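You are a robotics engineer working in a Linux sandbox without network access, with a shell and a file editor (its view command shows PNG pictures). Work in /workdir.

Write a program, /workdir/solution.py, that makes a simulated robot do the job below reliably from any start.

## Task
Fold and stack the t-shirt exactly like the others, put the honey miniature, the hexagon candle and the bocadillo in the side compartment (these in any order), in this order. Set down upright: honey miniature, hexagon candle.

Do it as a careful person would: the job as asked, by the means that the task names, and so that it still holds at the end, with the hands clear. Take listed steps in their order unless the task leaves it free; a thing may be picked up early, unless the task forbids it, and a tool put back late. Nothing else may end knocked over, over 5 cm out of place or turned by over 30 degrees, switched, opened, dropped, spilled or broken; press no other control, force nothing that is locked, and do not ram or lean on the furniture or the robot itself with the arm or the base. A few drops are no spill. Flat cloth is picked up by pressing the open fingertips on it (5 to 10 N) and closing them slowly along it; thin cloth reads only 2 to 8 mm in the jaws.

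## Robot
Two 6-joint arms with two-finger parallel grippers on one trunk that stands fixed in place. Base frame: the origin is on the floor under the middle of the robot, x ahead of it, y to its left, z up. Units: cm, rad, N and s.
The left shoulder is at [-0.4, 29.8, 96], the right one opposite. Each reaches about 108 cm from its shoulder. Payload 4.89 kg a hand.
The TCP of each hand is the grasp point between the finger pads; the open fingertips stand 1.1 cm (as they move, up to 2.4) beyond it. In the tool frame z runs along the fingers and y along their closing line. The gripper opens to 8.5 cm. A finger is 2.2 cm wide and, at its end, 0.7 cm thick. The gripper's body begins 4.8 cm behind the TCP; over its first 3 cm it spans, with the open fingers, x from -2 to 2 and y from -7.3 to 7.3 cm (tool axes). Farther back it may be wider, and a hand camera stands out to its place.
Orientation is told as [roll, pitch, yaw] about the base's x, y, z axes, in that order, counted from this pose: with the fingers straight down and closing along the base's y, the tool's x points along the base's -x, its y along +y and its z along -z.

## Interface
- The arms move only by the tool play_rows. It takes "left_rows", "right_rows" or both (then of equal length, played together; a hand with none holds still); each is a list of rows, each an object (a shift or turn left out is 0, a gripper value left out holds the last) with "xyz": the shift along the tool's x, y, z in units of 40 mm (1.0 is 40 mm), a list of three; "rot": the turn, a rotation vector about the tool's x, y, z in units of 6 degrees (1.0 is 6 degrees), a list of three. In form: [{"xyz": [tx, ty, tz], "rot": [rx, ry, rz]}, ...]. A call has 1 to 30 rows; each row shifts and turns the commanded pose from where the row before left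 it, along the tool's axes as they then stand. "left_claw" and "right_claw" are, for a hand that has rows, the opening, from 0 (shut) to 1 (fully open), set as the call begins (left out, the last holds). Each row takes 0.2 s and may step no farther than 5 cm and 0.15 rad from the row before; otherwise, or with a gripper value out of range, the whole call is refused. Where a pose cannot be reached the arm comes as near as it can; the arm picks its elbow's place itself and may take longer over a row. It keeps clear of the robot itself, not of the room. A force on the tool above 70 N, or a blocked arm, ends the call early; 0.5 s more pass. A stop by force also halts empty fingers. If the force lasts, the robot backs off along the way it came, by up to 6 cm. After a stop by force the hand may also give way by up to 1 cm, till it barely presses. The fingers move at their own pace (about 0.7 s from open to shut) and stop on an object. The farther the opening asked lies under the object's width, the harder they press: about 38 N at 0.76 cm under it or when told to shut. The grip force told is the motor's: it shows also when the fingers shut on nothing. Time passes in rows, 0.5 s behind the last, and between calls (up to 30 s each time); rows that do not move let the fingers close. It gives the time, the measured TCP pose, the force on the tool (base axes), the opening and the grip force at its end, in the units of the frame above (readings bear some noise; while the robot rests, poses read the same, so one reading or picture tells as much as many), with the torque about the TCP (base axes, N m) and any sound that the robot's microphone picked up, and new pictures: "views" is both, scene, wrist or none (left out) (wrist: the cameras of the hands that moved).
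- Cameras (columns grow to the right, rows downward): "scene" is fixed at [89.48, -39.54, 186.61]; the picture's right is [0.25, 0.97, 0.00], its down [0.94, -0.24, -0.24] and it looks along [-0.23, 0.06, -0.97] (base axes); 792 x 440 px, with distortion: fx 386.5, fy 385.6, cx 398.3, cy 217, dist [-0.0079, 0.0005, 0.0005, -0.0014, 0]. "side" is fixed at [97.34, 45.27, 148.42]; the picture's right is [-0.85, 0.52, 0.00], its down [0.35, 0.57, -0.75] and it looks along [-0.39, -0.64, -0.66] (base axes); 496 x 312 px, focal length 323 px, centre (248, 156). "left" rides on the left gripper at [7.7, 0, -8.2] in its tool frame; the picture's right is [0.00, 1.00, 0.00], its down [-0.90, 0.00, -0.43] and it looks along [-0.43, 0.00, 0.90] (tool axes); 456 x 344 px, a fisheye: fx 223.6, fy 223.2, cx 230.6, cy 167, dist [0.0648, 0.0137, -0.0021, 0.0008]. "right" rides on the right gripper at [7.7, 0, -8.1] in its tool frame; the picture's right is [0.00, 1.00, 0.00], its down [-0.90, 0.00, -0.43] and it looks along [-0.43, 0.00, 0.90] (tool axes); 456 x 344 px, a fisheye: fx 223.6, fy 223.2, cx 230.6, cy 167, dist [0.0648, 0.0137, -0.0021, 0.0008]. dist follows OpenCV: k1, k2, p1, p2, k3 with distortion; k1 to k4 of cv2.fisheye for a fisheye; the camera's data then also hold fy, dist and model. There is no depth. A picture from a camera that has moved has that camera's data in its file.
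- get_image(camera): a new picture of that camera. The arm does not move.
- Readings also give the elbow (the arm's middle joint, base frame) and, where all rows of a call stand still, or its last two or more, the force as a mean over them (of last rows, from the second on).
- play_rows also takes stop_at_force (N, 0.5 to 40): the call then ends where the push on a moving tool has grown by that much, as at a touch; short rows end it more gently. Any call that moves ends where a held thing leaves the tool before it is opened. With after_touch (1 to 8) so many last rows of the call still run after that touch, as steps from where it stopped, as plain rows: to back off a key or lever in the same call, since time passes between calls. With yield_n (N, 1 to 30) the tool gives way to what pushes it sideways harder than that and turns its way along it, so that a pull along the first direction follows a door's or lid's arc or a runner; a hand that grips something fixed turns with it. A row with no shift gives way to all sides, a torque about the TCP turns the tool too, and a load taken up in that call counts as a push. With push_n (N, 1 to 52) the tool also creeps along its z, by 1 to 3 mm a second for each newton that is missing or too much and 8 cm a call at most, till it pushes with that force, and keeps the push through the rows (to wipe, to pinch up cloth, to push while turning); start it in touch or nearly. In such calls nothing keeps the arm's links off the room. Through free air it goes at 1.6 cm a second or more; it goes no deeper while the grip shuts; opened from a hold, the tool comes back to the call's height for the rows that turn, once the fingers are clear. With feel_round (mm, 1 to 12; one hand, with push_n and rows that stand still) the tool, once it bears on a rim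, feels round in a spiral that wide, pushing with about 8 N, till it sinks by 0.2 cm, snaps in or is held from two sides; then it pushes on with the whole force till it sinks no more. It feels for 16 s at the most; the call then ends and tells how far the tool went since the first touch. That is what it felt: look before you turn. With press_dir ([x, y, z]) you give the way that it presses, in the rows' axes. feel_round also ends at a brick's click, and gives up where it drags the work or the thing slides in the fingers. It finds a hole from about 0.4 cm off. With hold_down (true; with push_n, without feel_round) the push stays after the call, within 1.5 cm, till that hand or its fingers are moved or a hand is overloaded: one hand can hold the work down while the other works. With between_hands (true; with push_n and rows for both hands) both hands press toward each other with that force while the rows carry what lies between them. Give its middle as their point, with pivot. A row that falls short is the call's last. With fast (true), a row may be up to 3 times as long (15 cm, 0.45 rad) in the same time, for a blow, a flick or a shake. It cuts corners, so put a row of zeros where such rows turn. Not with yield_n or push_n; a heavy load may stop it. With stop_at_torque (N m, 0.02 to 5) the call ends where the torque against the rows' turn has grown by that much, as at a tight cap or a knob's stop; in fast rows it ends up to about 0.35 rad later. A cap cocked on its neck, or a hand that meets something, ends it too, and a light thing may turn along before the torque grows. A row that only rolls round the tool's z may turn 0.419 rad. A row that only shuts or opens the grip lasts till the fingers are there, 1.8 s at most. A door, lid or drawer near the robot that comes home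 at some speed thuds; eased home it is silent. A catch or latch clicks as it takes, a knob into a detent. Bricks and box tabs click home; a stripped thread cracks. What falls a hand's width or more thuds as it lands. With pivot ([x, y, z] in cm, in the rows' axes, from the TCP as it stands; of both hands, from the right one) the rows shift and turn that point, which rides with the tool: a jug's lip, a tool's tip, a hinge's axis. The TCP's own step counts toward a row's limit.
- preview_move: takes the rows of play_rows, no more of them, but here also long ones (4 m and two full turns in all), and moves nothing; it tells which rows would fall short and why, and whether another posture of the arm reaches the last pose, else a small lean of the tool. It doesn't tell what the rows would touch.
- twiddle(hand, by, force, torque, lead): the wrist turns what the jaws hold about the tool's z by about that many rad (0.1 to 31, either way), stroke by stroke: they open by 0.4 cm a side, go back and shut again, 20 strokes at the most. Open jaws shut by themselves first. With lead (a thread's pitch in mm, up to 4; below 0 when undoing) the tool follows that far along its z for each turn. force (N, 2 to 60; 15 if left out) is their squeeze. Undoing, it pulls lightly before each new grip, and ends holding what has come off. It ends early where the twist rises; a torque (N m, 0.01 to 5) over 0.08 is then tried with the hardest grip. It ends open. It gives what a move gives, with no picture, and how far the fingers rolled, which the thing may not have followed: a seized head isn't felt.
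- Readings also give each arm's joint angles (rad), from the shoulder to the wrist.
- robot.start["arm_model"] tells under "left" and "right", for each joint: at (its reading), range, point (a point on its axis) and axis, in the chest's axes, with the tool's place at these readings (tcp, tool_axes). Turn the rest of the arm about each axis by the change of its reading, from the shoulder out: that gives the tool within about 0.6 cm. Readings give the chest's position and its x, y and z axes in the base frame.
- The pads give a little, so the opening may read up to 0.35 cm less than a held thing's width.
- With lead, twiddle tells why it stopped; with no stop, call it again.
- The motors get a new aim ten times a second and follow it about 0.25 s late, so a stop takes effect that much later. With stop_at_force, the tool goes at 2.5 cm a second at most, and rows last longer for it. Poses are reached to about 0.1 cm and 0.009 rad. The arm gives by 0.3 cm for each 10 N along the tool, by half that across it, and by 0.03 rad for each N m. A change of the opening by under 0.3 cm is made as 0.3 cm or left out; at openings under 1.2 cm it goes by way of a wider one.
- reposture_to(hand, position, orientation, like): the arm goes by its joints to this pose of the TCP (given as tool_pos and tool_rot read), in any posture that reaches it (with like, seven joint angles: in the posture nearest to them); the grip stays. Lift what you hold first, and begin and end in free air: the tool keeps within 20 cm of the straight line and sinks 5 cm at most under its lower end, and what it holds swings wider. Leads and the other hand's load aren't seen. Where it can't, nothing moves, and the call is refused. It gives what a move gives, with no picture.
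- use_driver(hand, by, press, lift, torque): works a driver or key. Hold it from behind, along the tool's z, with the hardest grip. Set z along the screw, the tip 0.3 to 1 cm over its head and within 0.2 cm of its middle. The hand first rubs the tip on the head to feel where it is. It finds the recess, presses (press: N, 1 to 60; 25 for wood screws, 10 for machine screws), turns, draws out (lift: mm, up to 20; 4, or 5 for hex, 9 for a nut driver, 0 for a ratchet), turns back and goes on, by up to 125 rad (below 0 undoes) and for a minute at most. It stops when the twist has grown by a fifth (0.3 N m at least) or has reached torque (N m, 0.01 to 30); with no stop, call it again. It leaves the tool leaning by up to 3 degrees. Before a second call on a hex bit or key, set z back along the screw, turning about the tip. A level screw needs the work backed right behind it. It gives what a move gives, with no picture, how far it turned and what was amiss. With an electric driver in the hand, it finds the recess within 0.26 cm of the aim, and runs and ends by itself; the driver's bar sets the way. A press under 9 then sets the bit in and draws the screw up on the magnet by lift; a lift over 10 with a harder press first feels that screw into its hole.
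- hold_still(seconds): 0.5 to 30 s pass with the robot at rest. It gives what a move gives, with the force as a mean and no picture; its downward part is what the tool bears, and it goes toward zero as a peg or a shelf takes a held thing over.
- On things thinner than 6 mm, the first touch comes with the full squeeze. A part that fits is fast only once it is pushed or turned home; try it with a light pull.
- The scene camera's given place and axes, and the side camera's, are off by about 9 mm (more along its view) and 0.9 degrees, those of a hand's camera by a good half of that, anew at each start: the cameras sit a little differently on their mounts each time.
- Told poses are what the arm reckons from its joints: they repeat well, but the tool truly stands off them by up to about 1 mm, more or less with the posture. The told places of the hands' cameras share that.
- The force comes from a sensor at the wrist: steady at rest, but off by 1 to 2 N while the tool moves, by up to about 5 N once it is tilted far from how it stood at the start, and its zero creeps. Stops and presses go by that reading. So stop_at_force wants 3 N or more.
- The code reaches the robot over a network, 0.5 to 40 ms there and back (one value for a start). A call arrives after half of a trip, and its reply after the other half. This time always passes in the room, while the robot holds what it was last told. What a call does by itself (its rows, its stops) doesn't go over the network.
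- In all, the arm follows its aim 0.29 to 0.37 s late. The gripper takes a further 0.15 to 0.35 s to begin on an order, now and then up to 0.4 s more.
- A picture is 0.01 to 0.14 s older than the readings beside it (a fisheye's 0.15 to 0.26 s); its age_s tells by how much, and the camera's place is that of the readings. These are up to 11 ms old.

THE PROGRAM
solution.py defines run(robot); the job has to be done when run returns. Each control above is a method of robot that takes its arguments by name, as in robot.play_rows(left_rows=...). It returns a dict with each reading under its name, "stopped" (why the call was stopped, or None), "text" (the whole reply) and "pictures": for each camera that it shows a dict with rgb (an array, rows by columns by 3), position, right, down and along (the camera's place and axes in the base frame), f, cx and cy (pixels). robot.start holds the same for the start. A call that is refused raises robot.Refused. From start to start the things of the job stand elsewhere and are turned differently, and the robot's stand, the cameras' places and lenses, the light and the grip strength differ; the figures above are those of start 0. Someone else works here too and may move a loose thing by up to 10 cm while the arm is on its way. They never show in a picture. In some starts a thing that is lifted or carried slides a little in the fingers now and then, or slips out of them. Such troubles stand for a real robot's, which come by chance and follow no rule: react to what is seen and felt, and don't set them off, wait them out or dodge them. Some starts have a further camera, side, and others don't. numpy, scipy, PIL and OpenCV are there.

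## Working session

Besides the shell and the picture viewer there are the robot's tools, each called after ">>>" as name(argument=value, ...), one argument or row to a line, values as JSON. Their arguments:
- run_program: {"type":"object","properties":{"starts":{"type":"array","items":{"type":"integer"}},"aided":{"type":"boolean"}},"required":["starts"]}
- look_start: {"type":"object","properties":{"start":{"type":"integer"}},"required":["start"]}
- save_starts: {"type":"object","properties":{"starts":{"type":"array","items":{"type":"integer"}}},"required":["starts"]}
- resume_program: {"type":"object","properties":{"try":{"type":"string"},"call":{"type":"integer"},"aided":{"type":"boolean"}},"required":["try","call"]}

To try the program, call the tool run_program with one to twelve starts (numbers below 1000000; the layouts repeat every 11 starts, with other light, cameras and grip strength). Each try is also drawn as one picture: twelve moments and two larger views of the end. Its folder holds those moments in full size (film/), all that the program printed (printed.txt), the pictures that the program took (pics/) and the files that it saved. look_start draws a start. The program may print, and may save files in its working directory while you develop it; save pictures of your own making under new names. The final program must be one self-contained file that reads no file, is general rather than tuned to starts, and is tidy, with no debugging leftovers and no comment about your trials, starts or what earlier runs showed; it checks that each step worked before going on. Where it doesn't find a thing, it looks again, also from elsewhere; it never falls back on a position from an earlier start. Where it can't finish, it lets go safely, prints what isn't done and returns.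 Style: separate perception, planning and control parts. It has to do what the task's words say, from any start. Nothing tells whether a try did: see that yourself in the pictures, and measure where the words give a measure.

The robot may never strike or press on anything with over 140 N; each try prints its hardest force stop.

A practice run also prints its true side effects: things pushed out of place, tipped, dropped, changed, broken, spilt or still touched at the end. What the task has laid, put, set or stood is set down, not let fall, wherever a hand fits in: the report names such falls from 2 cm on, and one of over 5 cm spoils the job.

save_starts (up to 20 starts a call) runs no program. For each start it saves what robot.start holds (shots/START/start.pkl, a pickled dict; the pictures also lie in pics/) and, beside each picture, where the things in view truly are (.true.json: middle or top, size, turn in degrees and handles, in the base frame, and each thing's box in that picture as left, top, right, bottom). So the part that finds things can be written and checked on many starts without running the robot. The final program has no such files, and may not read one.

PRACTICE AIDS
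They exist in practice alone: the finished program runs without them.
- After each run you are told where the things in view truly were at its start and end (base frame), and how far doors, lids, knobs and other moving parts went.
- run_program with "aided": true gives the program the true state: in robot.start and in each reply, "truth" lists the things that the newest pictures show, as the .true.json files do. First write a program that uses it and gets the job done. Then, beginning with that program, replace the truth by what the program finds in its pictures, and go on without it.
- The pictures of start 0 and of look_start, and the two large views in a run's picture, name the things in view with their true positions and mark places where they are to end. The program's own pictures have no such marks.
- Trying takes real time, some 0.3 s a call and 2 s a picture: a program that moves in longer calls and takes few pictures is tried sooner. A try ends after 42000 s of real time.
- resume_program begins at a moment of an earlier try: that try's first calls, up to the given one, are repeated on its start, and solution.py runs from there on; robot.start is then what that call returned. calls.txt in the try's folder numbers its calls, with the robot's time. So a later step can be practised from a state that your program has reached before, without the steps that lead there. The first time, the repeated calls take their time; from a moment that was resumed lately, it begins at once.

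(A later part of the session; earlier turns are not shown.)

```bash
cd /workdir; ls; ls dev dev/src; wc -l dev/src/*.py
```

```text
dev
pics
runs
shots
solution.py
start0
v
dev:
__pycache__
build.py
cal13.pkl
crop.py
ctl.py
data.py
exp.py
exp10.py
exp11.py
exp12.py
exp5.py
exp8.py
exp9.py
fake.py
geo.py
kin.py
layouts.pkl
main.py
mont.py
mot.py
raw.py
sheet.py
site2.py
site3.py
site_.py
src
t1.py
t10.py
t11.py
t12.py
t13.py
t14.py
t15.py
t16.py
t17.py
t18.py
t19.py
t2.py
t20.py
t21.py
t22.py
t23.py
t24.py
t25.py
t26.py
t27.py
t28.py
t29.py
t3.py
t4.py
t5.py
t6.py
t7.py
t8.py
t9.py
world13.pkl

dev/src:
10_head.py
20_geometry.py
30_camera.py
40_layout.py
50_shirt_eyes.py
55_gift_eyes.py
   61 dev/src/10_head.py
  117 dev/src/20_geometry.py
   95 dev/src/30_camera.py
  148 dev/src/40_layout.py
   88 dev/src/50_shirt_eyes.py
   36 dev/src/55_gift_eyes.py
  545 total
```

```bash
cd /workdir/dev; cat src/10_head.py src/20_geometry.py src/30_camera.py
```

```text
"""Fold a t-shirt onto its pile in a gift hamper, then put three gifts into the hamper's side compartment.

The shirt is hung from a sleeve, stretched along its diagonal and dragged out flat, which lays the
shoulders bare. Held by the shoulders it is laid double on the pile, then lifted along one side line
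and laid down again so that both sides fold under. The gifts follow one by one.

Parts: geometry, perception, planning, control, and the job itself. Units: cm, rad, N.
A pose is [x, y, z, yaw, lean_x, lean_y] of the shut fingertips; the lean is the way they point.
"""
from collections import namedtuple

import cv2
import numpy as np
from scipy import ndimage
from scipy.optimize import least_squares
from scipy.spatial.transform import Rotation

HANDS = ("left", "right")
OTHER = {"left": "right", "right": "left"}
SIDE = {"left": 1, "right": -1}
ARM_BASE = {"left": np.array([6.0, 42.0, 96.0]), "right": np.array([6.0, -42.0, 96.0])}
FINGERS_DOWN = np.diag([-1.0, 1.0, -1.0])
TIP = 2.45                                  # shut fingertips beyond the TCP
OPEN = 8.5
CAMERA_MOUNT = np.array([7.7, 0.0, -8.15])  # in the tool frame
UP = np.array([0.0, 0.0, 1.0, 0.0, 0.0, 0.0])

TABLE_Z = 74.5
RIM_Z = TABLE_Z + 3.6
HAMPER_FLOOR_Z = TABLE_Z + 0.6
BOARD_Z = TABLE_Z + 0.8
HAMPER_SIZE = (36.0, 28.0)
DIVIDER_X = 7.9                             # from the hamper's middle toward the side compartment
COMPARTMENT_X = 12.7
PILE_HALF = (9.45, 11.3)
LOGO_AT = np.array([-0.2, -0.85])           # the chest print, from the middle of a folded shirt
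NECK_Y = 44.0                               # shirt frame: the hem lies at y = 0
CHEST_Y = 32.0
GOOD_COLLAR = 0.55                          # mean misfit of a shoulder line that lies flat


def regular_polygon(radius, corners):
    angles = np.arange(corners) * 2 * np.pi / corners
    return radius * np.c_[np.cos(angles), np.sin(angles)]


# A gift's outline is that of its top; the jaws close along its y, where it is `width` wide.
GiftKind = namedtuple("GiftKind", "name sign outline symmetry width height")
GIFT_KINDS = (
    GiftKind("honey miniature", 1, regular_polygon(1.95, 36), 0.0, 4.2, 5.7),
    GiftKind("hexagon candle", 1, regular_polygon(2.08, 6), np.pi / 3, 3.6, 5.0),
    GiftKind("bocadillo", -1, np.array([(-2.5, -1.7), (2.5, -1.7), (2.5, 1.7), (-2.5, 1.7)]), np.pi, 3.4, 2.6),
)
Gift = namedtuple("Gift", "kind place angle score")
Footprint = namedtuple("Footprint", "middle outline")


class Setback(Exception):
    """A step did not work out; the job may take another run at it."""


# ======================================================================================
# Geometry
# ======================================================================================

def unit(v):
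    v = np.asarray(v, float)
    return v / max(np.linalg.norm(v), 1e-9)


def heading(angle):
    return np.array([np.cos(angle), np.sin(angle)])


def azimuth(v):
    return float(np.arctan2(v[1], v[0]))


def wrap(angle, period=2 * np.pi):
    return (angle + period / 2) % period - period / 2


def distance(a, b):
    """Distance in plan."""
    return float(np.hypot(a[0] - b[0], a[1] - b[1]))


def shift(xy, z=0.0):
    """A pure shift, to be added to a pose."""
    return np.array([xy[0], xy[1], z, 0.0, 0.0, 0.0])


def rectangle(half_x, half_y):
    return np.array([(-half_x, -half_y), (half_x, -half_y), (half_x, half_y), (-half_x, half_y)])


def along_outline(polygon, spacing):
    """Points along a closed polygon, and the outward normal at each (for a counter-clockwise one)."""
    points, normals = [], []
    for a, b in zip(polygon, np.roll(polygon, -1, 0)):
        count = max(1, int(round(np.linalg.norm(b - a) / spacing)))
        points += [a + (b - a) * (i + 0.5) / count for i in range(count)]
        normals += [unit([b[1] - a[1], a[0] - b[0]])] * count
    return np.array(points), np.array(normals)


def outside(polygon, points):
    """Signed distance of points from a convex polygon, positive outside."""
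    points = np.asarray(points, float)
    edges = np.roll(polygon, -1, 0) - polygon
    lengths = np.linalg.norm(edges, axis=1)
    tangents = edges / lengths[:, None]
    normals = np.c_[tangents[:, 1], -tangents[:, 0]]
    normals *= np.sign(((polygon - polygon.mean(0)) * normals).sum(1))[:, None]
    across = points @ normals.T - (polygon * normals).sum(1)
    along = points @ tangents.T - (polygon * tangents).sum(1)
    gap = np.hypot(across, along - np.clip(along, 0, lengths)).min(-1)
    return np.where(across.max(-1) > 0, gap, -gap)


def convex_hull(points, tolerance=0.0):
    hull = cv2.convexHull(np.asarray(points, np.float32))
    return cv2.approxPolyDP(hull, max(tolerance, 1e-3), True)[:, 0].astype(float)


class Frame:
    """A place and heading in plan. For a shirt lying face up, y runs from hem to collar."""

    def __init__(self, origin, angle):
        self.origin = np.array(origin[:2], float)
        self.angle = float(angle)
        self.x, self.y = heading(angle - np.pi / 2), heading(angle)

    def __call__(self, points):
        return self.origin + np.asarray(points, float) @ np.array([self.x, self.y])

    def local(self, points):
        return (np.asarray(points, float)[..., :2] - self.origin) @ np.array([self.x, self.y]).T

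    def moved(self, x=0.0, y=0.0, turn=0.0):
        return Frame(self((x, y)), self.angle + turn)


BASE_FRAME = Frame((0, 0), np.pi / 2)


def pose(xy, z, yaw, lean=0.0, toward=None):
    return np.r_[xy[0], xy[1], z, yaw, lean * heading(yaw if toward is None else toward)]


def tool_axes(p):
    return (Rotation.from_rotvec([p[5], -p[4], 0]) * Rotation.from_euler("z", p[3])).as_matrix() @ FINGERS_DOWN


def tcp_of(p):
    axes = tool_axes(p)
    return p[:3] - axes[:, 2] * TIP, axes


def pose_of(position, roll_pitch_yaw, near_yaw):
    axes = Rotation.from_euler("xyz", roll_pitch_yaw).as_matrix() @ FINGERS_DOWN
    z = axes[:, 2]
    lean = unit(z[:2]) * np.arccos(np.clip(-z[2], -1, 1))
    upright = Rotation.from_rotvec([-lean[1], lean[0], 0]).as_matrix() @ axes @ FINGERS_DOWN
    return np.r_[position + z * TIP, near_yaw + wrap(azimuth(upright[:, 0]) - near_yaw), lean]


def finger_retreat(width):
    """How far the fingertips draw back as they open to this width."""
    return 1.35 * (width / OPEN) ** 2.4


def top_edge(x):
    """Height of a flat shirt's upper outline (collar, shoulder, sleeve) over its hem."""
    return np.interp(np.abs(x), [0, 2.5, 5.1, 7, 10, 15, 20, 24.5],
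                     [43.2, 43.25, NECK_Y, 42.6, 41.3, 39.1, 35.4, 31.5])


# ======================================================================================
# Perception
# ======================================================================================

class Camera:
    """One picture with its camera model. `error` is the mount's turn and shift in the camera's own axes."""

    def __init__(self, picture, error=None):
        self.picture = picture
        self.rgb = picture["rgb"]
        self.axes = np.array([picture["right"], picture["down"], picture["along"]], float)
        self.position = np.array(picture["position"], float)
        if error is not None:
            self.position = self.position + error[3:] @ self.axes
            self.axes = Rotation.from_rotvec(error[:3]).as_matrix() @ self.axes
        self.focal = np.array([picture["f"], picture.get("fy", picture["f"])], float)
        self.centre = np.array([picture["cx"], picture["cy"]], float)
        self.fisheye = picture.get("model") == "fisheye"
        self.dist = np.array(picture.get("dist", [0] * 5), float)

    def _bend(self, angle):
        return angle * np.polyval(np.r_[self.dist[3::-1], 1], angle * angle)

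    def project(self, points):
        q = (np.asarray(points, float) - self.position) @ self.axes.T
        if self.fisheye:
            radius = np.hypot(q[..., 0], q[..., 1]) + 1e-9
            flat = q[..., :2] * (self._bend(np.minimum(np.arctan2(radius, q[..., 2]), 1.6)) / radius)[..., None]
        else:
            x, y = np.moveaxis(q[..., :2] / np.maximum(q[..., 2:], 1e-3), -1, 0)
            k1, k2, p1, p2, k3 = self.dist
            r2 = np.minimum(x * x + y * y, 4)
            gain = 1 + r2 * (k1 + r2 * (k2 + r2 * k3))
            flat = np.stack([x * gain + 2 * p1 * x * y + p2 * (r2 + 2 * x * x),
                             y * gain + p1 * (r2 + 2 * y * y) + 2 * p2 * x * y], -1)
        return flat * self.focal + self.centre

    def rays(self, pixels):
        """Unit view directions through pixels of a hand's (fisheye) camera."""
        flat = (np.asarray(pixels, float) - self.centre) / self.focal
        radius = np.linalg.norm(flat, axis=-1, keepdims=True) + 1e-9
        angles = np.linspace(0, 1.6, 400)
        angle = np.interp(radius, self._bend(angles), angles)
        return np.concatenate([flat / radius * np.sin(angle), np.cos(angle)], -1) @ self.axes

    def colours(self):
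        """Log colour: differences between its channels hardly change with light and shade."""
        return np.log(cv2.GaussianBlur(self.rgb.astype(np.float32), (0, 0), 0.7) + 12)


class PlanView:
    """A picture redrawn as a map of the level plane at height z, over a box in a frame."""

    def __init__(self, camera, frame, box, z, cell):
        self.frame, self.cell, self.corner = frame, cell, np.array([box[0], box[2]], float)
        self.grid = np.stack(np.meshgrid(np.arange(box[0], box[1], cell), np.arange(box[2], box[3], cell),
                                         indexing="ij"), -1)
        pixels = camera.project(np.dstack([frame(self.grid), np.full(self.grid.shape[:2], z)])).astype(np.float32)
        rows, columns = camera.rgb.shape[:2]
        self.seen = ((pixels >= 1) & (pixels <= (columns - 2, rows - 2))).all(-1)
        colours = cv2.remap(camera.colours(), pixels[..., 0], pixels[..., 1], cv2.INTER_LINEAR,
                            borderMode=cv2.BORDER_REPLICATE)
        red, green, blue = np.moveaxis(colours, -1, 0)
        self.yellowness = np.where(self.seen, 2 * green - red - blue, 0)
        self.warmth = np.where(self.seen, red - blue, 0)
        self.greenness = np.where(self.seen, green - red, -0.3)
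        self.brightness = (red + green) / 2

    def sample(self, field, points):
        index = np.moveaxis((np.asarray(points) - self.corner) / self.cell, -1, 0)
        return ndimage.map_coordinates(field, index, order=1, mode="nearest")

    def blur(self, field, sigma):
        return cv2.GaussianBlur(field.astype(np.float32), (0, 0), sigma / self.cell)

    def disc(self, radius):
        size = 2 * int(round(radius / self.cell)) + 1
        return cv2.getStructuringElement(cv2.MORPH_ELLIPSE, (size, size))

    def opened(self, mask, radius):
        return cv2.morphologyEx(mask.astype(np.uint8), cv2.MORPH_OPEN, self.disc(radius)) > 0

    def closed(self, mask, radius):
        return cv2.morphologyEx(mask.astype(np.uint8), cv2.MORPH_CLOSE, self.disc(radius)) > 0

    def blobs(self, mask, least_area):
        """Connected parts of a mask, the largest first."""
        labels, count = ndimage.label(mask)
        areas = np.bincount(labels.ravel(), minlength=count + 1)[1:] * self.cell ** 2
        return [labels == i + 1 for i in np.argsort(-areas) if areas[i] >= least_area]

    def signed_distance(self, mask):
        return (ndimage.distance_transform_edt(~mask) - ndimage.distance_transform_edt(mask)) * self.cell
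```

```bash
cd /workdir/dev; cat src/40_layout.py src/50_shirt_eyes.py src/55_gift_eyes.py
```

```text
ROOM_BOX = (15, 155, -125, 115)
CLOTH_YELLOW = 0.4                          # yellowness: cloth about 0.7, wood 0.1, floor tiles -0.3


def best_placement(cost, start, spans, steps, rounds=3):
    """Grid search of cost(rows of [x, y, turn]) round a start, finer with each round."""
    best, spans, steps = np.array(start, float), np.array(spans, float), np.array(steps, float)
    for _ in range(rounds):
        ranges = [np.arange(-round(span / step), round(span / step) + 1) * step for span, step in zip(spans, steps)]
        trials = best + np.stack(np.meshgrid(*ranges), -1).reshape(-1, 3)
        costs = cost(trials)
        best = trials[costs.argmin()]
        spans, steps = steps * (spans > 0), steps / 3
    return best, float(costs.min())


def placed(points, placements):
    """Template points under each of the placements [x, y, turn]."""
    cos, sin = np.cos(placements[:, 2:]), np.sin(placements[:, 2:])
    return np.stack([placements[:, :1] + cos * points[:, 0] - sin * points[:, 1],
                     placements[:, 1:2] + sin * points[:, 0] + cos * points[:, 1]], -1)


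def cloth_mask(view):
    """Where the view shows shirt cloth; the threshold settles midway between cloth and surroundings."""
    values, level = view.yellowness[view.seen], CLOTH_YELLOW
    for _ in range(4):
        if min((values > level).sum(), (values <= level).sum()) < 20:
            break
        level = np.clip((np.median(values[values > level]) + np.percentile(values[values <= level], 70)) / 2, 0.3, 0.5)
    return ndimage.binary_fill_holes(view.yellowness > level)


def find_logo(view, cloth):
    """Middle of the round green print on the chest (in the view's frame), or None."""
    inner = ndimage.distance_transform_edt(cloth) * view.cell > 2.0
    if not inner.any():
        return None

    def drop(field):
        return view.blur(field * cloth, 3) / np.maximum(view.blur(cloth, 3), 1e-3) - field

    darker = drop(view.brightness)
    ring = np.clip(np.minimum(darker, drop(view.warmth)), 0, 0.25) * cloth
    response = np.where(inner, view.blur(ring, 1.6), 0)
    if response.max() < 0.045:
        return None
    disc = np.clip(np.minimum(darker, drop(view.warmth + view.greenness)) - 0.03, 0, 0.1)
    centre = view.grid.reshape(-1, 2)[response.argmax()]
    for _ in range(4):
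        weight = disc * (np.linalg.norm(view.grid - centre, axis=-1) < 3.1)
        if weight.any():
            centre = np.average(view.grid.reshape(-1, 2), 0, weight.ravel())
    return centre


def spot_pile(cameras):
    """Rough place of the pile: the most rectangular patch of cloth that has a logo in its middle."""
    found = []
    for camera in cameras:
        view = PlanView(camera, BASE_FRAME, ROOM_BOX, TABLE_Z + 4, 0.4)
        for blob in view.blobs(view.opened(ndimage.binary_fill_holes(view.yellowness > CLOTH_YELLOW), 1), 280):
            centre, sides, _ = cv2.minAreaRect(view.grid[blob].astype(np.float32))
            misfit = np.abs(np.sort(sides) - 2 * np.array(PILE_HALF)).sum()
            gaps = 1 - blob.sum() * view.cell ** 2 / np.prod(sides)
            logo = find_logo(view, blob) if misfit < 9 and gaps < 0.25 else None
            if logo is not None and distance(logo, centre) < 4.5:
                found.append((misfit + 30 * gaps, tuple(logo)))
    return np.array(min(found)[1]) if found else None


def logo_point(camera, near, z):
    """Where a picture shows the logo of the cloth near a place, taken to lie at height z; or None."""
    view = PlanView(camera, Frame(near, np.pi / 2), (-12, 12, -12, 12), z, 0.15)
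    centre = find_logo(view, ndimage.binary_fill_holes(view.yellowness > CLOTH_YELLOW))
    return None if centre is None else np.r_[view.frame(centre), z]


def calibrate(pictures, near):
    """Mount error of a hand's camera, and the true place of the pile's logo, from several pictures of it."""
    sightings = []
    for picture in pictures:
        camera = Camera(picture)
        point = logo_point(camera, near, near[2])
        if point is not None:
            sightings.append((picture, camera.project(point)))
    if len(sightings) < 4:
        return None

    def residuals(x):
        misses = [(Camera(picture, x[:6]).project(x[6:]) - pixel) / 0.4 for picture, pixel in sightings]
        return np.concatenate(misses + [x[:3] / 0.007, x[3:6] / 0.4, [(x[8] - near[2]) / 0.15]])

    fit = least_squares(residuals, np.r_[np.zeros(6), near], loss="soft_l1", f_scale=2, x_scale=[0.01] * 3 + [1] * 6)
    return fit.x[:6], fit.x[6:]


def folded_outline():
    right = [(7.6, -10.7), (8.5, -9.6), (9.25, 8.6), (5.1, 11.0), (2.5, 10.2)]
    return np.array(right + [(-x, y) for x, y in right[::-1]])


def fit_pile(camera, logo):
    """Frame of the pile's top shirt, whose logo is known in space; and the misfit of its outline."""
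    view = PlanView(camera, Frame(logo, np.pi / 2), (-20, 20, -20, 20), logo[2] - 0.4, 0.2)
    gap = view.signed_distance(view.opened(cloth_mask(view), 0.6))
    outline = along_outline(folded_outline(), 0.8)[0] - LOGO_AT

    def cost(placements):
        return np.minimum(np.abs(view.sample(gap, placed(outline, placements))), 1.5).mean(1)

    turn = best_placement(cost, (0, 0, 0), (0, 0, np.pi), (1, 1, 0.03), 1)[0]
    best, misfit = best_placement(cost, turn, (0.4, 0.4, 0.06), (0.2, 0.2, 0.02))
    return Frame(logo, np.pi / 2 + best[2]).moved(*-LOGO_AT), misfit


def fit_hamper(camera, guesses, reach=3.0, turn=0.12):
    """Frame of the hamper (x toward the side compartment) by its light rim and divider; and their contrast."""
    half_x, half_y = np.array(HAMPER_SIZE) / 2 - 0.4
    across = np.arange(-half_y + 1, half_y, 0.7)
    rim = np.vstack([along_outline(rectangle(half_x, half_y), 0.7)[0], np.c_[np.full_like(across, DIVIDER_X), across]])
    fits = []
    for guess in guesses:
        extent = 24 + reach
        view = PlanView(camera, guess, (-extent, extent, -extent, extent), RIM_Z, 0.15)
        ridge = np.clip(view.blur(view.brightness, 0.25) - view.blur(view.brightness, 0.8), -0.08, 0.08) * view.seen
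        best, cost = best_placement(lambda p: -view.sample(ridge, placed(rim, p)).mean(1),
                                    (0, 0, 0), (reach, reach, turn), (0.45, 0.45, 0.03))
        fits.append((guess.moved(*best), -cost))
    return max(fits, key=lambda fit: fit[1])


def find_table(cameras, inside):
    """Outline of the table top: wood in some picture, and in none a gap through which the floor shows."""
    wood = floor = False
    for camera in cameras:
        view = PlanView(camera, BASE_FRAME, ROOM_BOX, TABLE_Z, 0.7)
        steep = np.linalg.norm(view.grid - camera.position[:2], axis=-1) < 1.7 * (camera.position[2] - TABLE_Z)
        telling = steep & (view.warmth > 0.4)
        wood = wood | telling & (view.yellowness > -0.04)
        floor = floor | view.opened(telling & (view.yellowness < -0.15), 0.7)
    top = ndimage.binary_fill_holes(wood & ~view.closed(floor, 2))
    for blob in view.blobs(view.opened(top, 5), 1500):
        if view.sample(blob.astype(float), np.array([inside[:2]]))[0] > 0.5:
            return convex_hull(view.grid[blob], 1.0)
    return None


def spot_loose_cloth(cameras, table, pile):
    """Rough place of the shirt wherever it lies on the table beside the pile, or None."""
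    votes = 0
    for camera in cameras:
        view = PlanView(camera, BASE_FRAME, ROOM_BOX, TABLE_Z + 3, 1.0)
        offset = np.linalg.norm(view.grid - camera.position[:2], axis=-1)
        steepness = np.cos(np.arctan2(offset, camera.position[2] - TABLE_Z))
        votes = votes + view.opened(view.yellowness > CLOTH_YELLOW, 3) * steepness ** 3
    free = (outside(table, view.grid) < 8) & (outside(pile(rectangle(*PILE_HALF)), view.grid) > 5)
    votes = view.blur(votes * free, 5)
    return view.grid.reshape(-1, 2)[votes.argmax()] if votes.max() > 0.15 else None


def cloth_footprint(cameras, near, pile):
    """Outline of the loose cloth near a place, as far as all pictures agree that it covers the table; or None."""
    cloth, seen = True, False
    for camera in cameras:
        view = PlanView(camera, Frame(near, np.pi / 2), (-42, 42, -42, 42), TABLE_Z + 0.4, 0.25)
        hidden = ~view.seen | (view.warmth < 0.25)
        cloth = cloth & (cloth_mask(view) | hidden)
        seen = seen | ~hidden
    places = view.frame(view.grid)
    blobs = view.blobs(view.opened(cloth & seen & (outside(pile(rectangle(*PILE_HALF)), places) > 2), 0.6), 60)
    if not blobs:
        return None
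    blob = min(blobs, key=lambda b: np.linalg.norm(view.grid[b], axis=1).min())
    return Footprint(places[blob].mean(0), places[blob & ~ndimage.binary_erosion(blob)])


def hanging_cloth(cameras, grip):
    """Points of the shirt that hangs from a grip: what looks like cloth from every side."""
    cell = 0.4
    across, down = np.arange(-16, 16, cell), np.arange(-60, -20, cell)
    points = grip[:3] + np.stack(np.meshgrid(across, across, down, indexing="ij"), -1)
    solid = np.ones(points.shape[:3], bool)
    for camera in cameras:
        red, green, blue = np.moveaxis(camera.colours(), -1, 0)
        cloth = ((2 * green - red - blue > 0.33) & (green - red < 0.03)).astype(np.uint8)
        cloth = cv2.morphologyEx(cv2.morphologyEx(cloth, cv2.MORPH_OPEN, np.ones((3, 3))), cv2.MORPH_CLOSE, np.ones((3, 3)))
        pixels = camera.project(points[solid])
        solid[solid] = ndimage.map_coordinates(cloth, pixels.T[::-1], order=0) > 0
    labels, count = ndimage.label(solid, np.ones((3, 3, 3)))
    if count == 0:
        return None
    cloth = points[labels == np.bincount(labels[solid]).argmax()]
    return cloth if len(cloth) * cell ** 3 > 8 else None


def lowest_point(cloth):
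    bottom = cloth[cloth[:, 2] < cloth[:, 2].min() + 0.9]
    lowest = bottom[bottom[:, 2] < bottom[:, 2].min() + 0.1]
    seed = lowest[np.linalg.norm(lowest - np.median(lowest, 0), axis=1).argmin()]
    return np.r_[bottom[np.linalg.norm(bottom - seed, axis=1) < 2.5, :2].mean(0), seed[2]]


def fit_collar(camera, expected, pile):
    """Frame of a shirt laid out near the expected one, by its shoulder line; its misfit; and whether it lies face up."""
    view = PlanView(camera, expected.moved(y=42), (-48, 48, -45, 30), TABLE_Z + 0.3, 0.2)
    cloth = view.opened(cloth_mask(view), 0.4)
    gap = view.signed_distance(cloth)
    xs = np.r_[np.arange(-17, 17.1, 1.0), np.arange(-7, 7.1, 1.0)]
    edge = np.c_[xs, top_edge(xs) - 42]
    body = np.array([(x, y) for x in (-12, -6, 0, 6, 12) for y in (-5, -11)] + [(0, -17)])

    def cost(placements):
        return (np.minimum(np.abs(view.sample(gap, placed(edge, placements))), 1.5).mean(1)
                + np.clip(view.sample(gap, placed(body, placements)) + 1, 0, 3).mean(1))

    best, misfit = best_placement(cost, (0, 0, 0), (12, 12, 0.64), (0.8, 0.8, 0.08))
    if misfit > GOOD_COLLAR:
        best, misfit = best_placement(cost, (0, -12, 0), (34, 26, np.pi), (1.5, 1.5, 0.15), 4)
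    shirt = view.frame.moved(*best).moved(y=-42)
    chest = np.linalg.norm(view.frame(view.grid) - shirt((0, CHEST_Y)), axis=-1) < 8
    logo = find_logo(view, cloth & chest & (outside(pile(rectangle(*PILE_HALF)), view.frame(view.grid)) > 0))
    return shirt, misfit, logo is not None and distance(view.frame(logo), shirt((0, CHEST_Y))) < 4


def judge_fold(camera, pile, top):
    """How far the cloth sticks out past the pile's edges, and how far its logo lies from the one beneath."""
    view = PlanView(camera, pile, (-24, 24, -24, 24), top + 1.5, 0.2)
    cloth = view.opened(cloth_mask(view), 0.4)
    blobs = view.blobs(cloth, 200)
    logo = logo_point(camera, pile(LOGO_AT), top + 2.5)
    if not blobs or logo is None:
        return np.inf, np.inf
    return float((np.abs(view.grid[blobs[0]]) - PILE_HALF).max()), distance(logo, pile(LOGO_AT))


def spot_gifts(camera, table, pile):
    """Rough places of small yellow and red things on the table, as (colour sign, place); yellow is +1."""
    found = []
    for sign, z in ((1, TABLE_Z + 5), (-1, TABLE_Z + 3)):
        extent = 0.85 * (camera.position[2] - z)
        view = PlanView(camera, Frame(camera.position, np.pi / 2), (-extent, extent, -extent, extent), z, 0.25)
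        mask = view.yellowness > 0.36 if sign > 0 else view.closed(view.yellowness < -0.5, 0.8)
        for blob in view.blobs(view.opened(mask, 0.9), 5):
            place = view.frame(view.grid[blob].mean(0))
            around = view.yellowness[cv2.dilate(blob.astype(np.uint8), view.disc(1.5)) > cv2.dilate(blob.astype(np.uint8), view.disc(0.7))]
            if (blob.sum() * view.cell ** 2 < 45 and outside(table, place) < -1 and np.median(around) > -0.12
                    and outside(pile(rectangle(*PILE_HALF)), place) > 1):
                found.append((sign, place))
    return found


def fit_gift(camera, sign, near, floor):
    """The gift standing near a place, by the outline of its top in a picture from straight above; or None."""
    fits = []
    for kind in GIFT_KINDS:
        if kind.sign != sign:
            continue
        view = PlanView(camera, Frame(near, np.pi / 2), (-8, 8, -8, 8), floor + kind.height, 0.1)
        colour = np.clip(sign * (view.yellowness - 0.12), 0, 0.4)
        points, normals = along_outline(kind.outline, 0.3)

        def cost(placements):
            inner, outer = (view.sample(colour, placed(points + normals * d, placements)) for d in (-0.22, 0.22))
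            return -(inner - outer).mean(1) / 0.4

        best, score = best_placement(cost, (0, 0, 0), (3, 3, kind.symmetry / 2), (0.25, 0.25, 0.13))
        fits.append(Gift(kind, view.frame(best[:2]), best[2], -score))
    best = max(fits, key=lambda gift: gift.score)
    return best if best.score > 0.3 else None
```

```bash
cd /workdir/dev; cat mot.py site3.py
```

```text
"""Pose = [x, y, z, yaw, lean_x, lean_y] of the shut fingertips."""
import numpy as np, time, pickle, os
from scipy.spatial.transform import Rotation as Rot
from geo import *
np.set_printoptions(precision=1, suppress=True, linewidth=200)
HANDS = ('left', 'right'); OTHER = {'left': 'right', 'right': 'left'}
BASE = {'left': np.array([6., 42., 96.]), 'right': np.array([6., -42., 96.])}
SIDE = {'left': 1, 'right': -1}
R0 = np.diag([-1., 1., -1.]); UP = np.array([0, 0, 1., 0, 0, 0]); TIP = 2.45
def unit(v):
    v = np.asarray(v, float); return v/np.linalg.norm(v)
def hd(a): return np.array([np.cos(a), np.sin(a)])
def az(v): return np.arctan2(v[1], v[0])
def wrap(a): return (a + np.pi) % (2*np.pi) - np.pi
def pose(xy, z, yaw, tilt=0., toward=None): return np.r_[xy[:2], z, yaw, tilt*hd(yaw if toward is None else toward)]
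def axes(P): return Rot.from_rotvec([P[5], -P[4], 0]).as_matrix() @ Rot.from_euler('z', P[3]).as_matrix() @ R0
def tcp(P):
    R = axes(P); return P[:3] - R[:, 2]*TIP, R
def from_tcp(p, rpy, near):
    R = Rot.from_euler('xyz', rpy).as_matrix() @ R0; z = R[:, 2]
    lean = z[:2]/max(np.hypot(*z[:2]), 1e-9)*np.arccos(np.clip(-z[2], -1, 1))
    Q = Rot.from_rotvec([-lean[1], lean[0], 0]).as_matrix() @ R @ R0
    return np.r_[p + z*TIP, near + wrap(np.arctan2(Q[1, 0], Q[0, 0]) - near), lean]
def retreat(w): return 1.35*(w/8.5)**2.4
def arm(h, P):
    """slack of reach (cm), wrist roll (rad), height of wrist 1"""
    p, R = tcp(P); z = R[:, 2]; c = p - 24.2*z - BASE[h]; rho = max(np.hypot(*c[:2]), 14)
    a = az(c) + SIDE[h]*np.arcsin(13.3/rho); n = np.r_[-np.sin(a), np.cos(a), 0]
    out = unit(np.cross(z, n)); w = c - 10*out + SIDE[h]*13.3*n
    return 81.6 - np.linalg.norm(w), np.arctan2(R[:, 1] @ out, -R[:, 0] @ out), w[2] + 96
def radial(h, xy): return az(np.asarray(xy)[:2] - BASE[h][:2])
def grip_pose(h, xy, z, closing, yaw=None, most=0.62):
    """fingertips level, closing along heading `closing`; least lean that reaches"""
    r = radial(h, xy)
    if yaw is None: yaw = r + wrap(2*(closing + np.pi/2 - r))/2
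    sg = np.sign(np.cos(yaw - r))
    for t in np.arange(0, most + .01, most/7):
        P = pose(xy, z, yaw, t*sg)
        if min(arm(h, P)[0], arm(h, P + UP*4)[0]) > 1.0: break
    return P
def reach_pose(h, xy, z, yaw, most=0.62):
    for t in np.arange(0, most + .01, most/7):
        P = pose(xy, z, yaw, t, radial(h, xy))
        if arm(h, P)[0] > 1.0: break
    return P
def within_reach(h, P, need=0.7):
    """the same fingertip place, with as much more outward lean as reaching it takes"""
    out = np.r_[0, 0, 0, 0, hd(radial(h, P))]; lo, hi = 0., max(0, 1.15 + (P[2] - 96)/100 - P[4:] @ out[4:])
    if arm(h, P)[0] >= need: return P
    for _ in range(9):
        t = (lo + hi)/2
        lo, hi = (lo, t) if arm(h, P + out*t)[0] >= need else (t, hi)
    return P + out*hi

class Bot:
    def __init__(s, robot):
        s.r = robot; s.last = robot.start; s.t0 = time.time(); s.f = open('log.txt', 'a'); s.calls = 0; s.truth = {}; s.npic = 0
        s.cmd = {h: np.zeros(6) for h in HANDS}; s.sync(); s.note_truth(robot.start)
    def note_truth(s, r):
        for t in r.get('truth') or []:
            if t['name'].startswith('folded') and t['centre'][2] < 77: continue
            s.truth[t['name']] = t
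    def say(s, *a): print(*a, file=s.f, flush=True)
    def at(s, h): return from_tcp(np.array(s.last[h+'_tool_pos']), s.last[h+'_tool_rot'], s.cmd[h][3])
    def force(s, h): return np.array(s.last[h+'_force'])
    def width(s, h): return s.last[h+'_width']
    def sync(s, hands=HANDS):
        for h in hands: s.cmd[h] = s.at(h)
    def log(s, tag='', hands=HANDS):
        L = s.last
        s.say(f"#{s.calls} [{L['clock']:.1f}s r{time.time()-s.t0:.0f}] {tag}", *[f"{h[0].upper()}{s.at(h)[:2]} z{s.at(h)[2]:.2f} F{s.force(h)} w{s.width(h)}" for h in hands], L.get('stopped') or '')
    def play(s, **k):
        s.last = s.r.play_rows(**k); s.calls += 1
        short = [l for l in s.last['text'].split('\n') if 'out of reach' in l or 'short' in l or 'would meet' in l]
        if short: s.say('   !!', short[0][:200])
        if s.last['stopped'] and 'stop_at_force' not in k: s.say('   !!', s.last['stopped'])
        if s.last['stopped'] or short or 'push_n' in k: s.sync([h for h in HANDS if h+'_rows' in k])
        return not (s.last['stopped'] or short)
    def plan(s, ways, step, turn, smooth):
        hands = [h for h in HANDS if any(h in w for w in ways)]; W = {h: [s.cmd[h]] for h in hands}; T = [0.]; raw = dict(s.cmd)
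        for w in ways:
            to = {h: np.array(w.get(h, raw[h]), float) for h in hands}
            m = 1 + int(max(np.linalg.norm((to[h] - raw[h])*[1, 1, 1, 10, 10, 10]) for h in hands)/3)
            for u in np.arange(1, m + 1)/m:
                n = w.get('n', 1e-6)/m
                for h in hands:
                    a = W[h][-1]; b = within_reach(h, raw[h] + (to[h] - raw[h])*u); W[h].append(b)
                    n = max(n, (np.linalg.norm(b[:3] - a[:3]) + TIP*np.linalg.norm(b[4:] - a[4:]))/step, (abs(b[3] - a[3]) + np.linalg.norm(b[4:] - a[4:]))/turn)
                T.append(T[-1] + n)
            raw.update(to)
        N = int(np.ceil(T[-1])); t = np.arange(N + 1)*T[-1]/N; out = {}
        for h in hands:
            X = np.stack([np.interp(t, T, np.array(W[h])[:, i]) for i in range(6)], 1)
            if smooth > 1:
                k = np.ones(int(np.ceil(smooth))); k[[0, -1]] -= (len(k) - smooth)/2; k /= k.sum(); m = len(k) - 1
                X = np.vstack([X[:1]]*m + [X] + [X[-1:]]*m); X = np.stack([np.convolve(X[:, i], k, 'valid') for i in range(6)], 1)
            out[h] = X[1:]
        return out
    def go(s, *ways, step=4.8, turn=0.14, smooth=1, **k):
        if step > 5 or turn > 0.15: k['fast'] = True
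        paths = s.plan(ways, step, turn, smooth); n = len(next(iter(paths.values())))
        for i in range(0, n, 30):
            rows = {}
            for h, X in paths.items():
                p, R = tcp(s.cmd[h]); out = []
                for P in X[i:i+30]:
                    q, Q = tcp(P)
                    out.append({'xyz': list(R.T @ (q - p)/4), 'rot': list(Rot.from_matrix(R.T @ Q).as_rotvec()/np.radians(6))}); p, R = q, Q
                s.cmd[h] = P; rows[h+'_rows'] = out
            if not s.play(**rows, **k): return False
        return True
    def move(s, h, *poses, claw=None, **k):
        if claw is not None: k[h+'_claw'] = claw/8.5
        return s.go(*[{h: P} for P in poses], **k)
    def claw(s, h, w, n=1): return s.play(**{h+'_rows': [{}]*n, h+'_claw': w/8.5})
    def pic(s, c, tag=None, **extra):
        r = s.r.get_image(camera=c); p = r['pictures'][c]; s.calls += 1; s.note_truth(r)
        if tag:
            pickle.dump({'pic': p, 'truth': r.get('truth'), 'state': {k: v for k, v in r.items() if k not in ('pictures', 'text')}, **extra}, open(f'{s.npic:02d}{tag}_{c}.pkl', 'wb')); s.npic += 1
        return Cam(p)
    def shirt(s):
        t = s.truth['yellow t-shirt']; return np.vstack([t['own_corners'], t['neck']])
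from site2 import *
PHI = np.radians(33.7); AHEAD = np.array([np.sin(PHI), np.cos(PHI)])*[1, 1]
AHEAD = turned((0, 1), -PHI)
def up_site(d, xs=13.5, drag=4.):
    R, L = np.array((-23, 33)), np.array((15, 2)); pin = (-xs, 39.5), (xs, 39.5)
    G = np.stack(np.meshgrid(np.arange(0, 160, 1.), np.arange(-130, 130, 1.), indexing='ij'), -1)
    field = {k: outside(d[k], G) for k in ('table', 'hamper', 'board')}
    X, Y, A = np.meshgrid(np.arange(25, 105, 1.), np.arange(-80, 60, 1.), np.radians(np.arange(172, 261, 4)), indexing='ij')
    c = np.stack([X, Y], -1).reshape(-1, 2); A = A.ravel(); keep = (outside(d['table'], c) < 0) & (outside(d['hamper'], c) > 0); c, A = c[keep], A[keep]
    ey = np.c_[np.cos(A), np.sin(A)]; ex = np.c_[ey[:, 1], -ey[:, 0]]
    W = lambda p: c + p[0]*ex + (p[1] - 41)*ey
    at = lambda k, p: map_coordinates(field[k], (W(p) + [0, 130]).T, order=1, mode='nearest')
    top = [(-24, 32), (-19, 36), (-13, 40), (-5, 44), (5, 44), (13, 40), (19, 36), (24, 32)]
    m = {}
    for p in pin: m['ham', p] = at('hamper', p) - 3.5; m['tab', p] = -at('table', p) - 3
    for p in [(0, 43), (7, 42), (-7, 42)]: m['ham', p] = at('hamper', p); m['tab', p] = -at('table', p)
    hull = np.array([(15, 2), (26, 33), (15 + drag*.6, 39.5 + drag*.8), (5 + drag*.6, 44 + drag*.8), (-5 + drag*.5, 44 + drag*.7), (-15, 40), (-25, 32)])
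    B = d['board']; m['board'] = np.min([outside(hull, np.c_[((p - c)*ex).sum(1), ((p - c)*ey).sum(1) + 41]) for p in np.vstack([B, (B + np.roll(B, 1, 0))/2])], 0) - .5
    for p in [(15, 2), (24, 32), (-24, 32), (0, 14), (-15, 25)]: m['on', p] = 5 - at('table', p)
    for h, p, r in [('right', R, 104), ('left', L, 108), ('right', pin[0], 100), ('left', pin[1], 100)]: m['reach', tuple(p)] = r - np.linalg.norm(W(p) - BASE[h][:2], axis=1)
    m['reach L0'] = 110 - np.linalg.norm(W(L + AHEAD*(26 + drag)) - BASE['left'][:2], axis=1)
    for h, p in (('right', R), ('left', L)): m['near', h] = np.linalg.norm(W(p + AHEAD*(26 + drag)) - BASE[h][:2], axis=1) - 30
    M = np.array(list(m.values())); cost = np.exp(-np.clip(M, -30, 30)/1.5).sum(0) + .3*(A - np.radians(225))**2; i = cost.argmin()
    F = Frame(W((0, 0))[i], A[i]); return F, [(k, round(float(M[j, i]), 1)) for j, k in sorted(enumerate(m), key=lambda t: M[t[0], i])[:3]]
if __name__ == '__main__':
    import cv2; from mont import *
    ims = []; print(AHEAD)
    for L, d in pickle.load(open('layouts.pkl', 'rb')).items():
        f = lambda p: (np.array(p)[..., :2] - d['o']) @ d['A'].T; g = lambda p: np.round(np.stack([(f(p)[..., 0] + 12)*3.2, (90 - f(p)[..., 1])*3.2], -1)).astype(int)
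        im = np.full((310, 440, 3), 255, np.uint8); cv2.polylines(im, [g(d['table'])], True, (0, 0, 0), 2)
        for k in ('hamper', 'board'): cv2.fillPoly(im, [g(d[k])], (60, 100, 160))
        for h, c in (('left', (0, 160, 0)), ('right', (200, 0, 0))): cv2.circle(im, tuple(g(BASE[h])), int(100*3.2), c, 1)
        t = time.time(); F, m = up_site(d, 14.5); print(L, round(np.degrees(F.a)), F((0, 41)), m, round(time.time() - t, 1))
        P = np.array([[15, 2], [16, 25], [21, 25], [24.5, 32], [15, 40], [5, 44], [0, 42.5], [-5, 44], [-15, 40], [-24.5, 32]]); cv2.polylines(im, [g(F(P))], True, (0, 0, 255), 2)
        cv2.polylines(im, [g(F(P[[0, -1]] + AHEAD*30))], False, (255, 0, 255), 1)
        for sg in (1, -1): cv2.circle(im, tuple(g(F((sg*14.5, 39.5)))), 4, (0, 0, 0), -1)
        ims.append(label(im, str(L)))
    cv2.imwrite('../v/a.png', grid(ims, 4))
```

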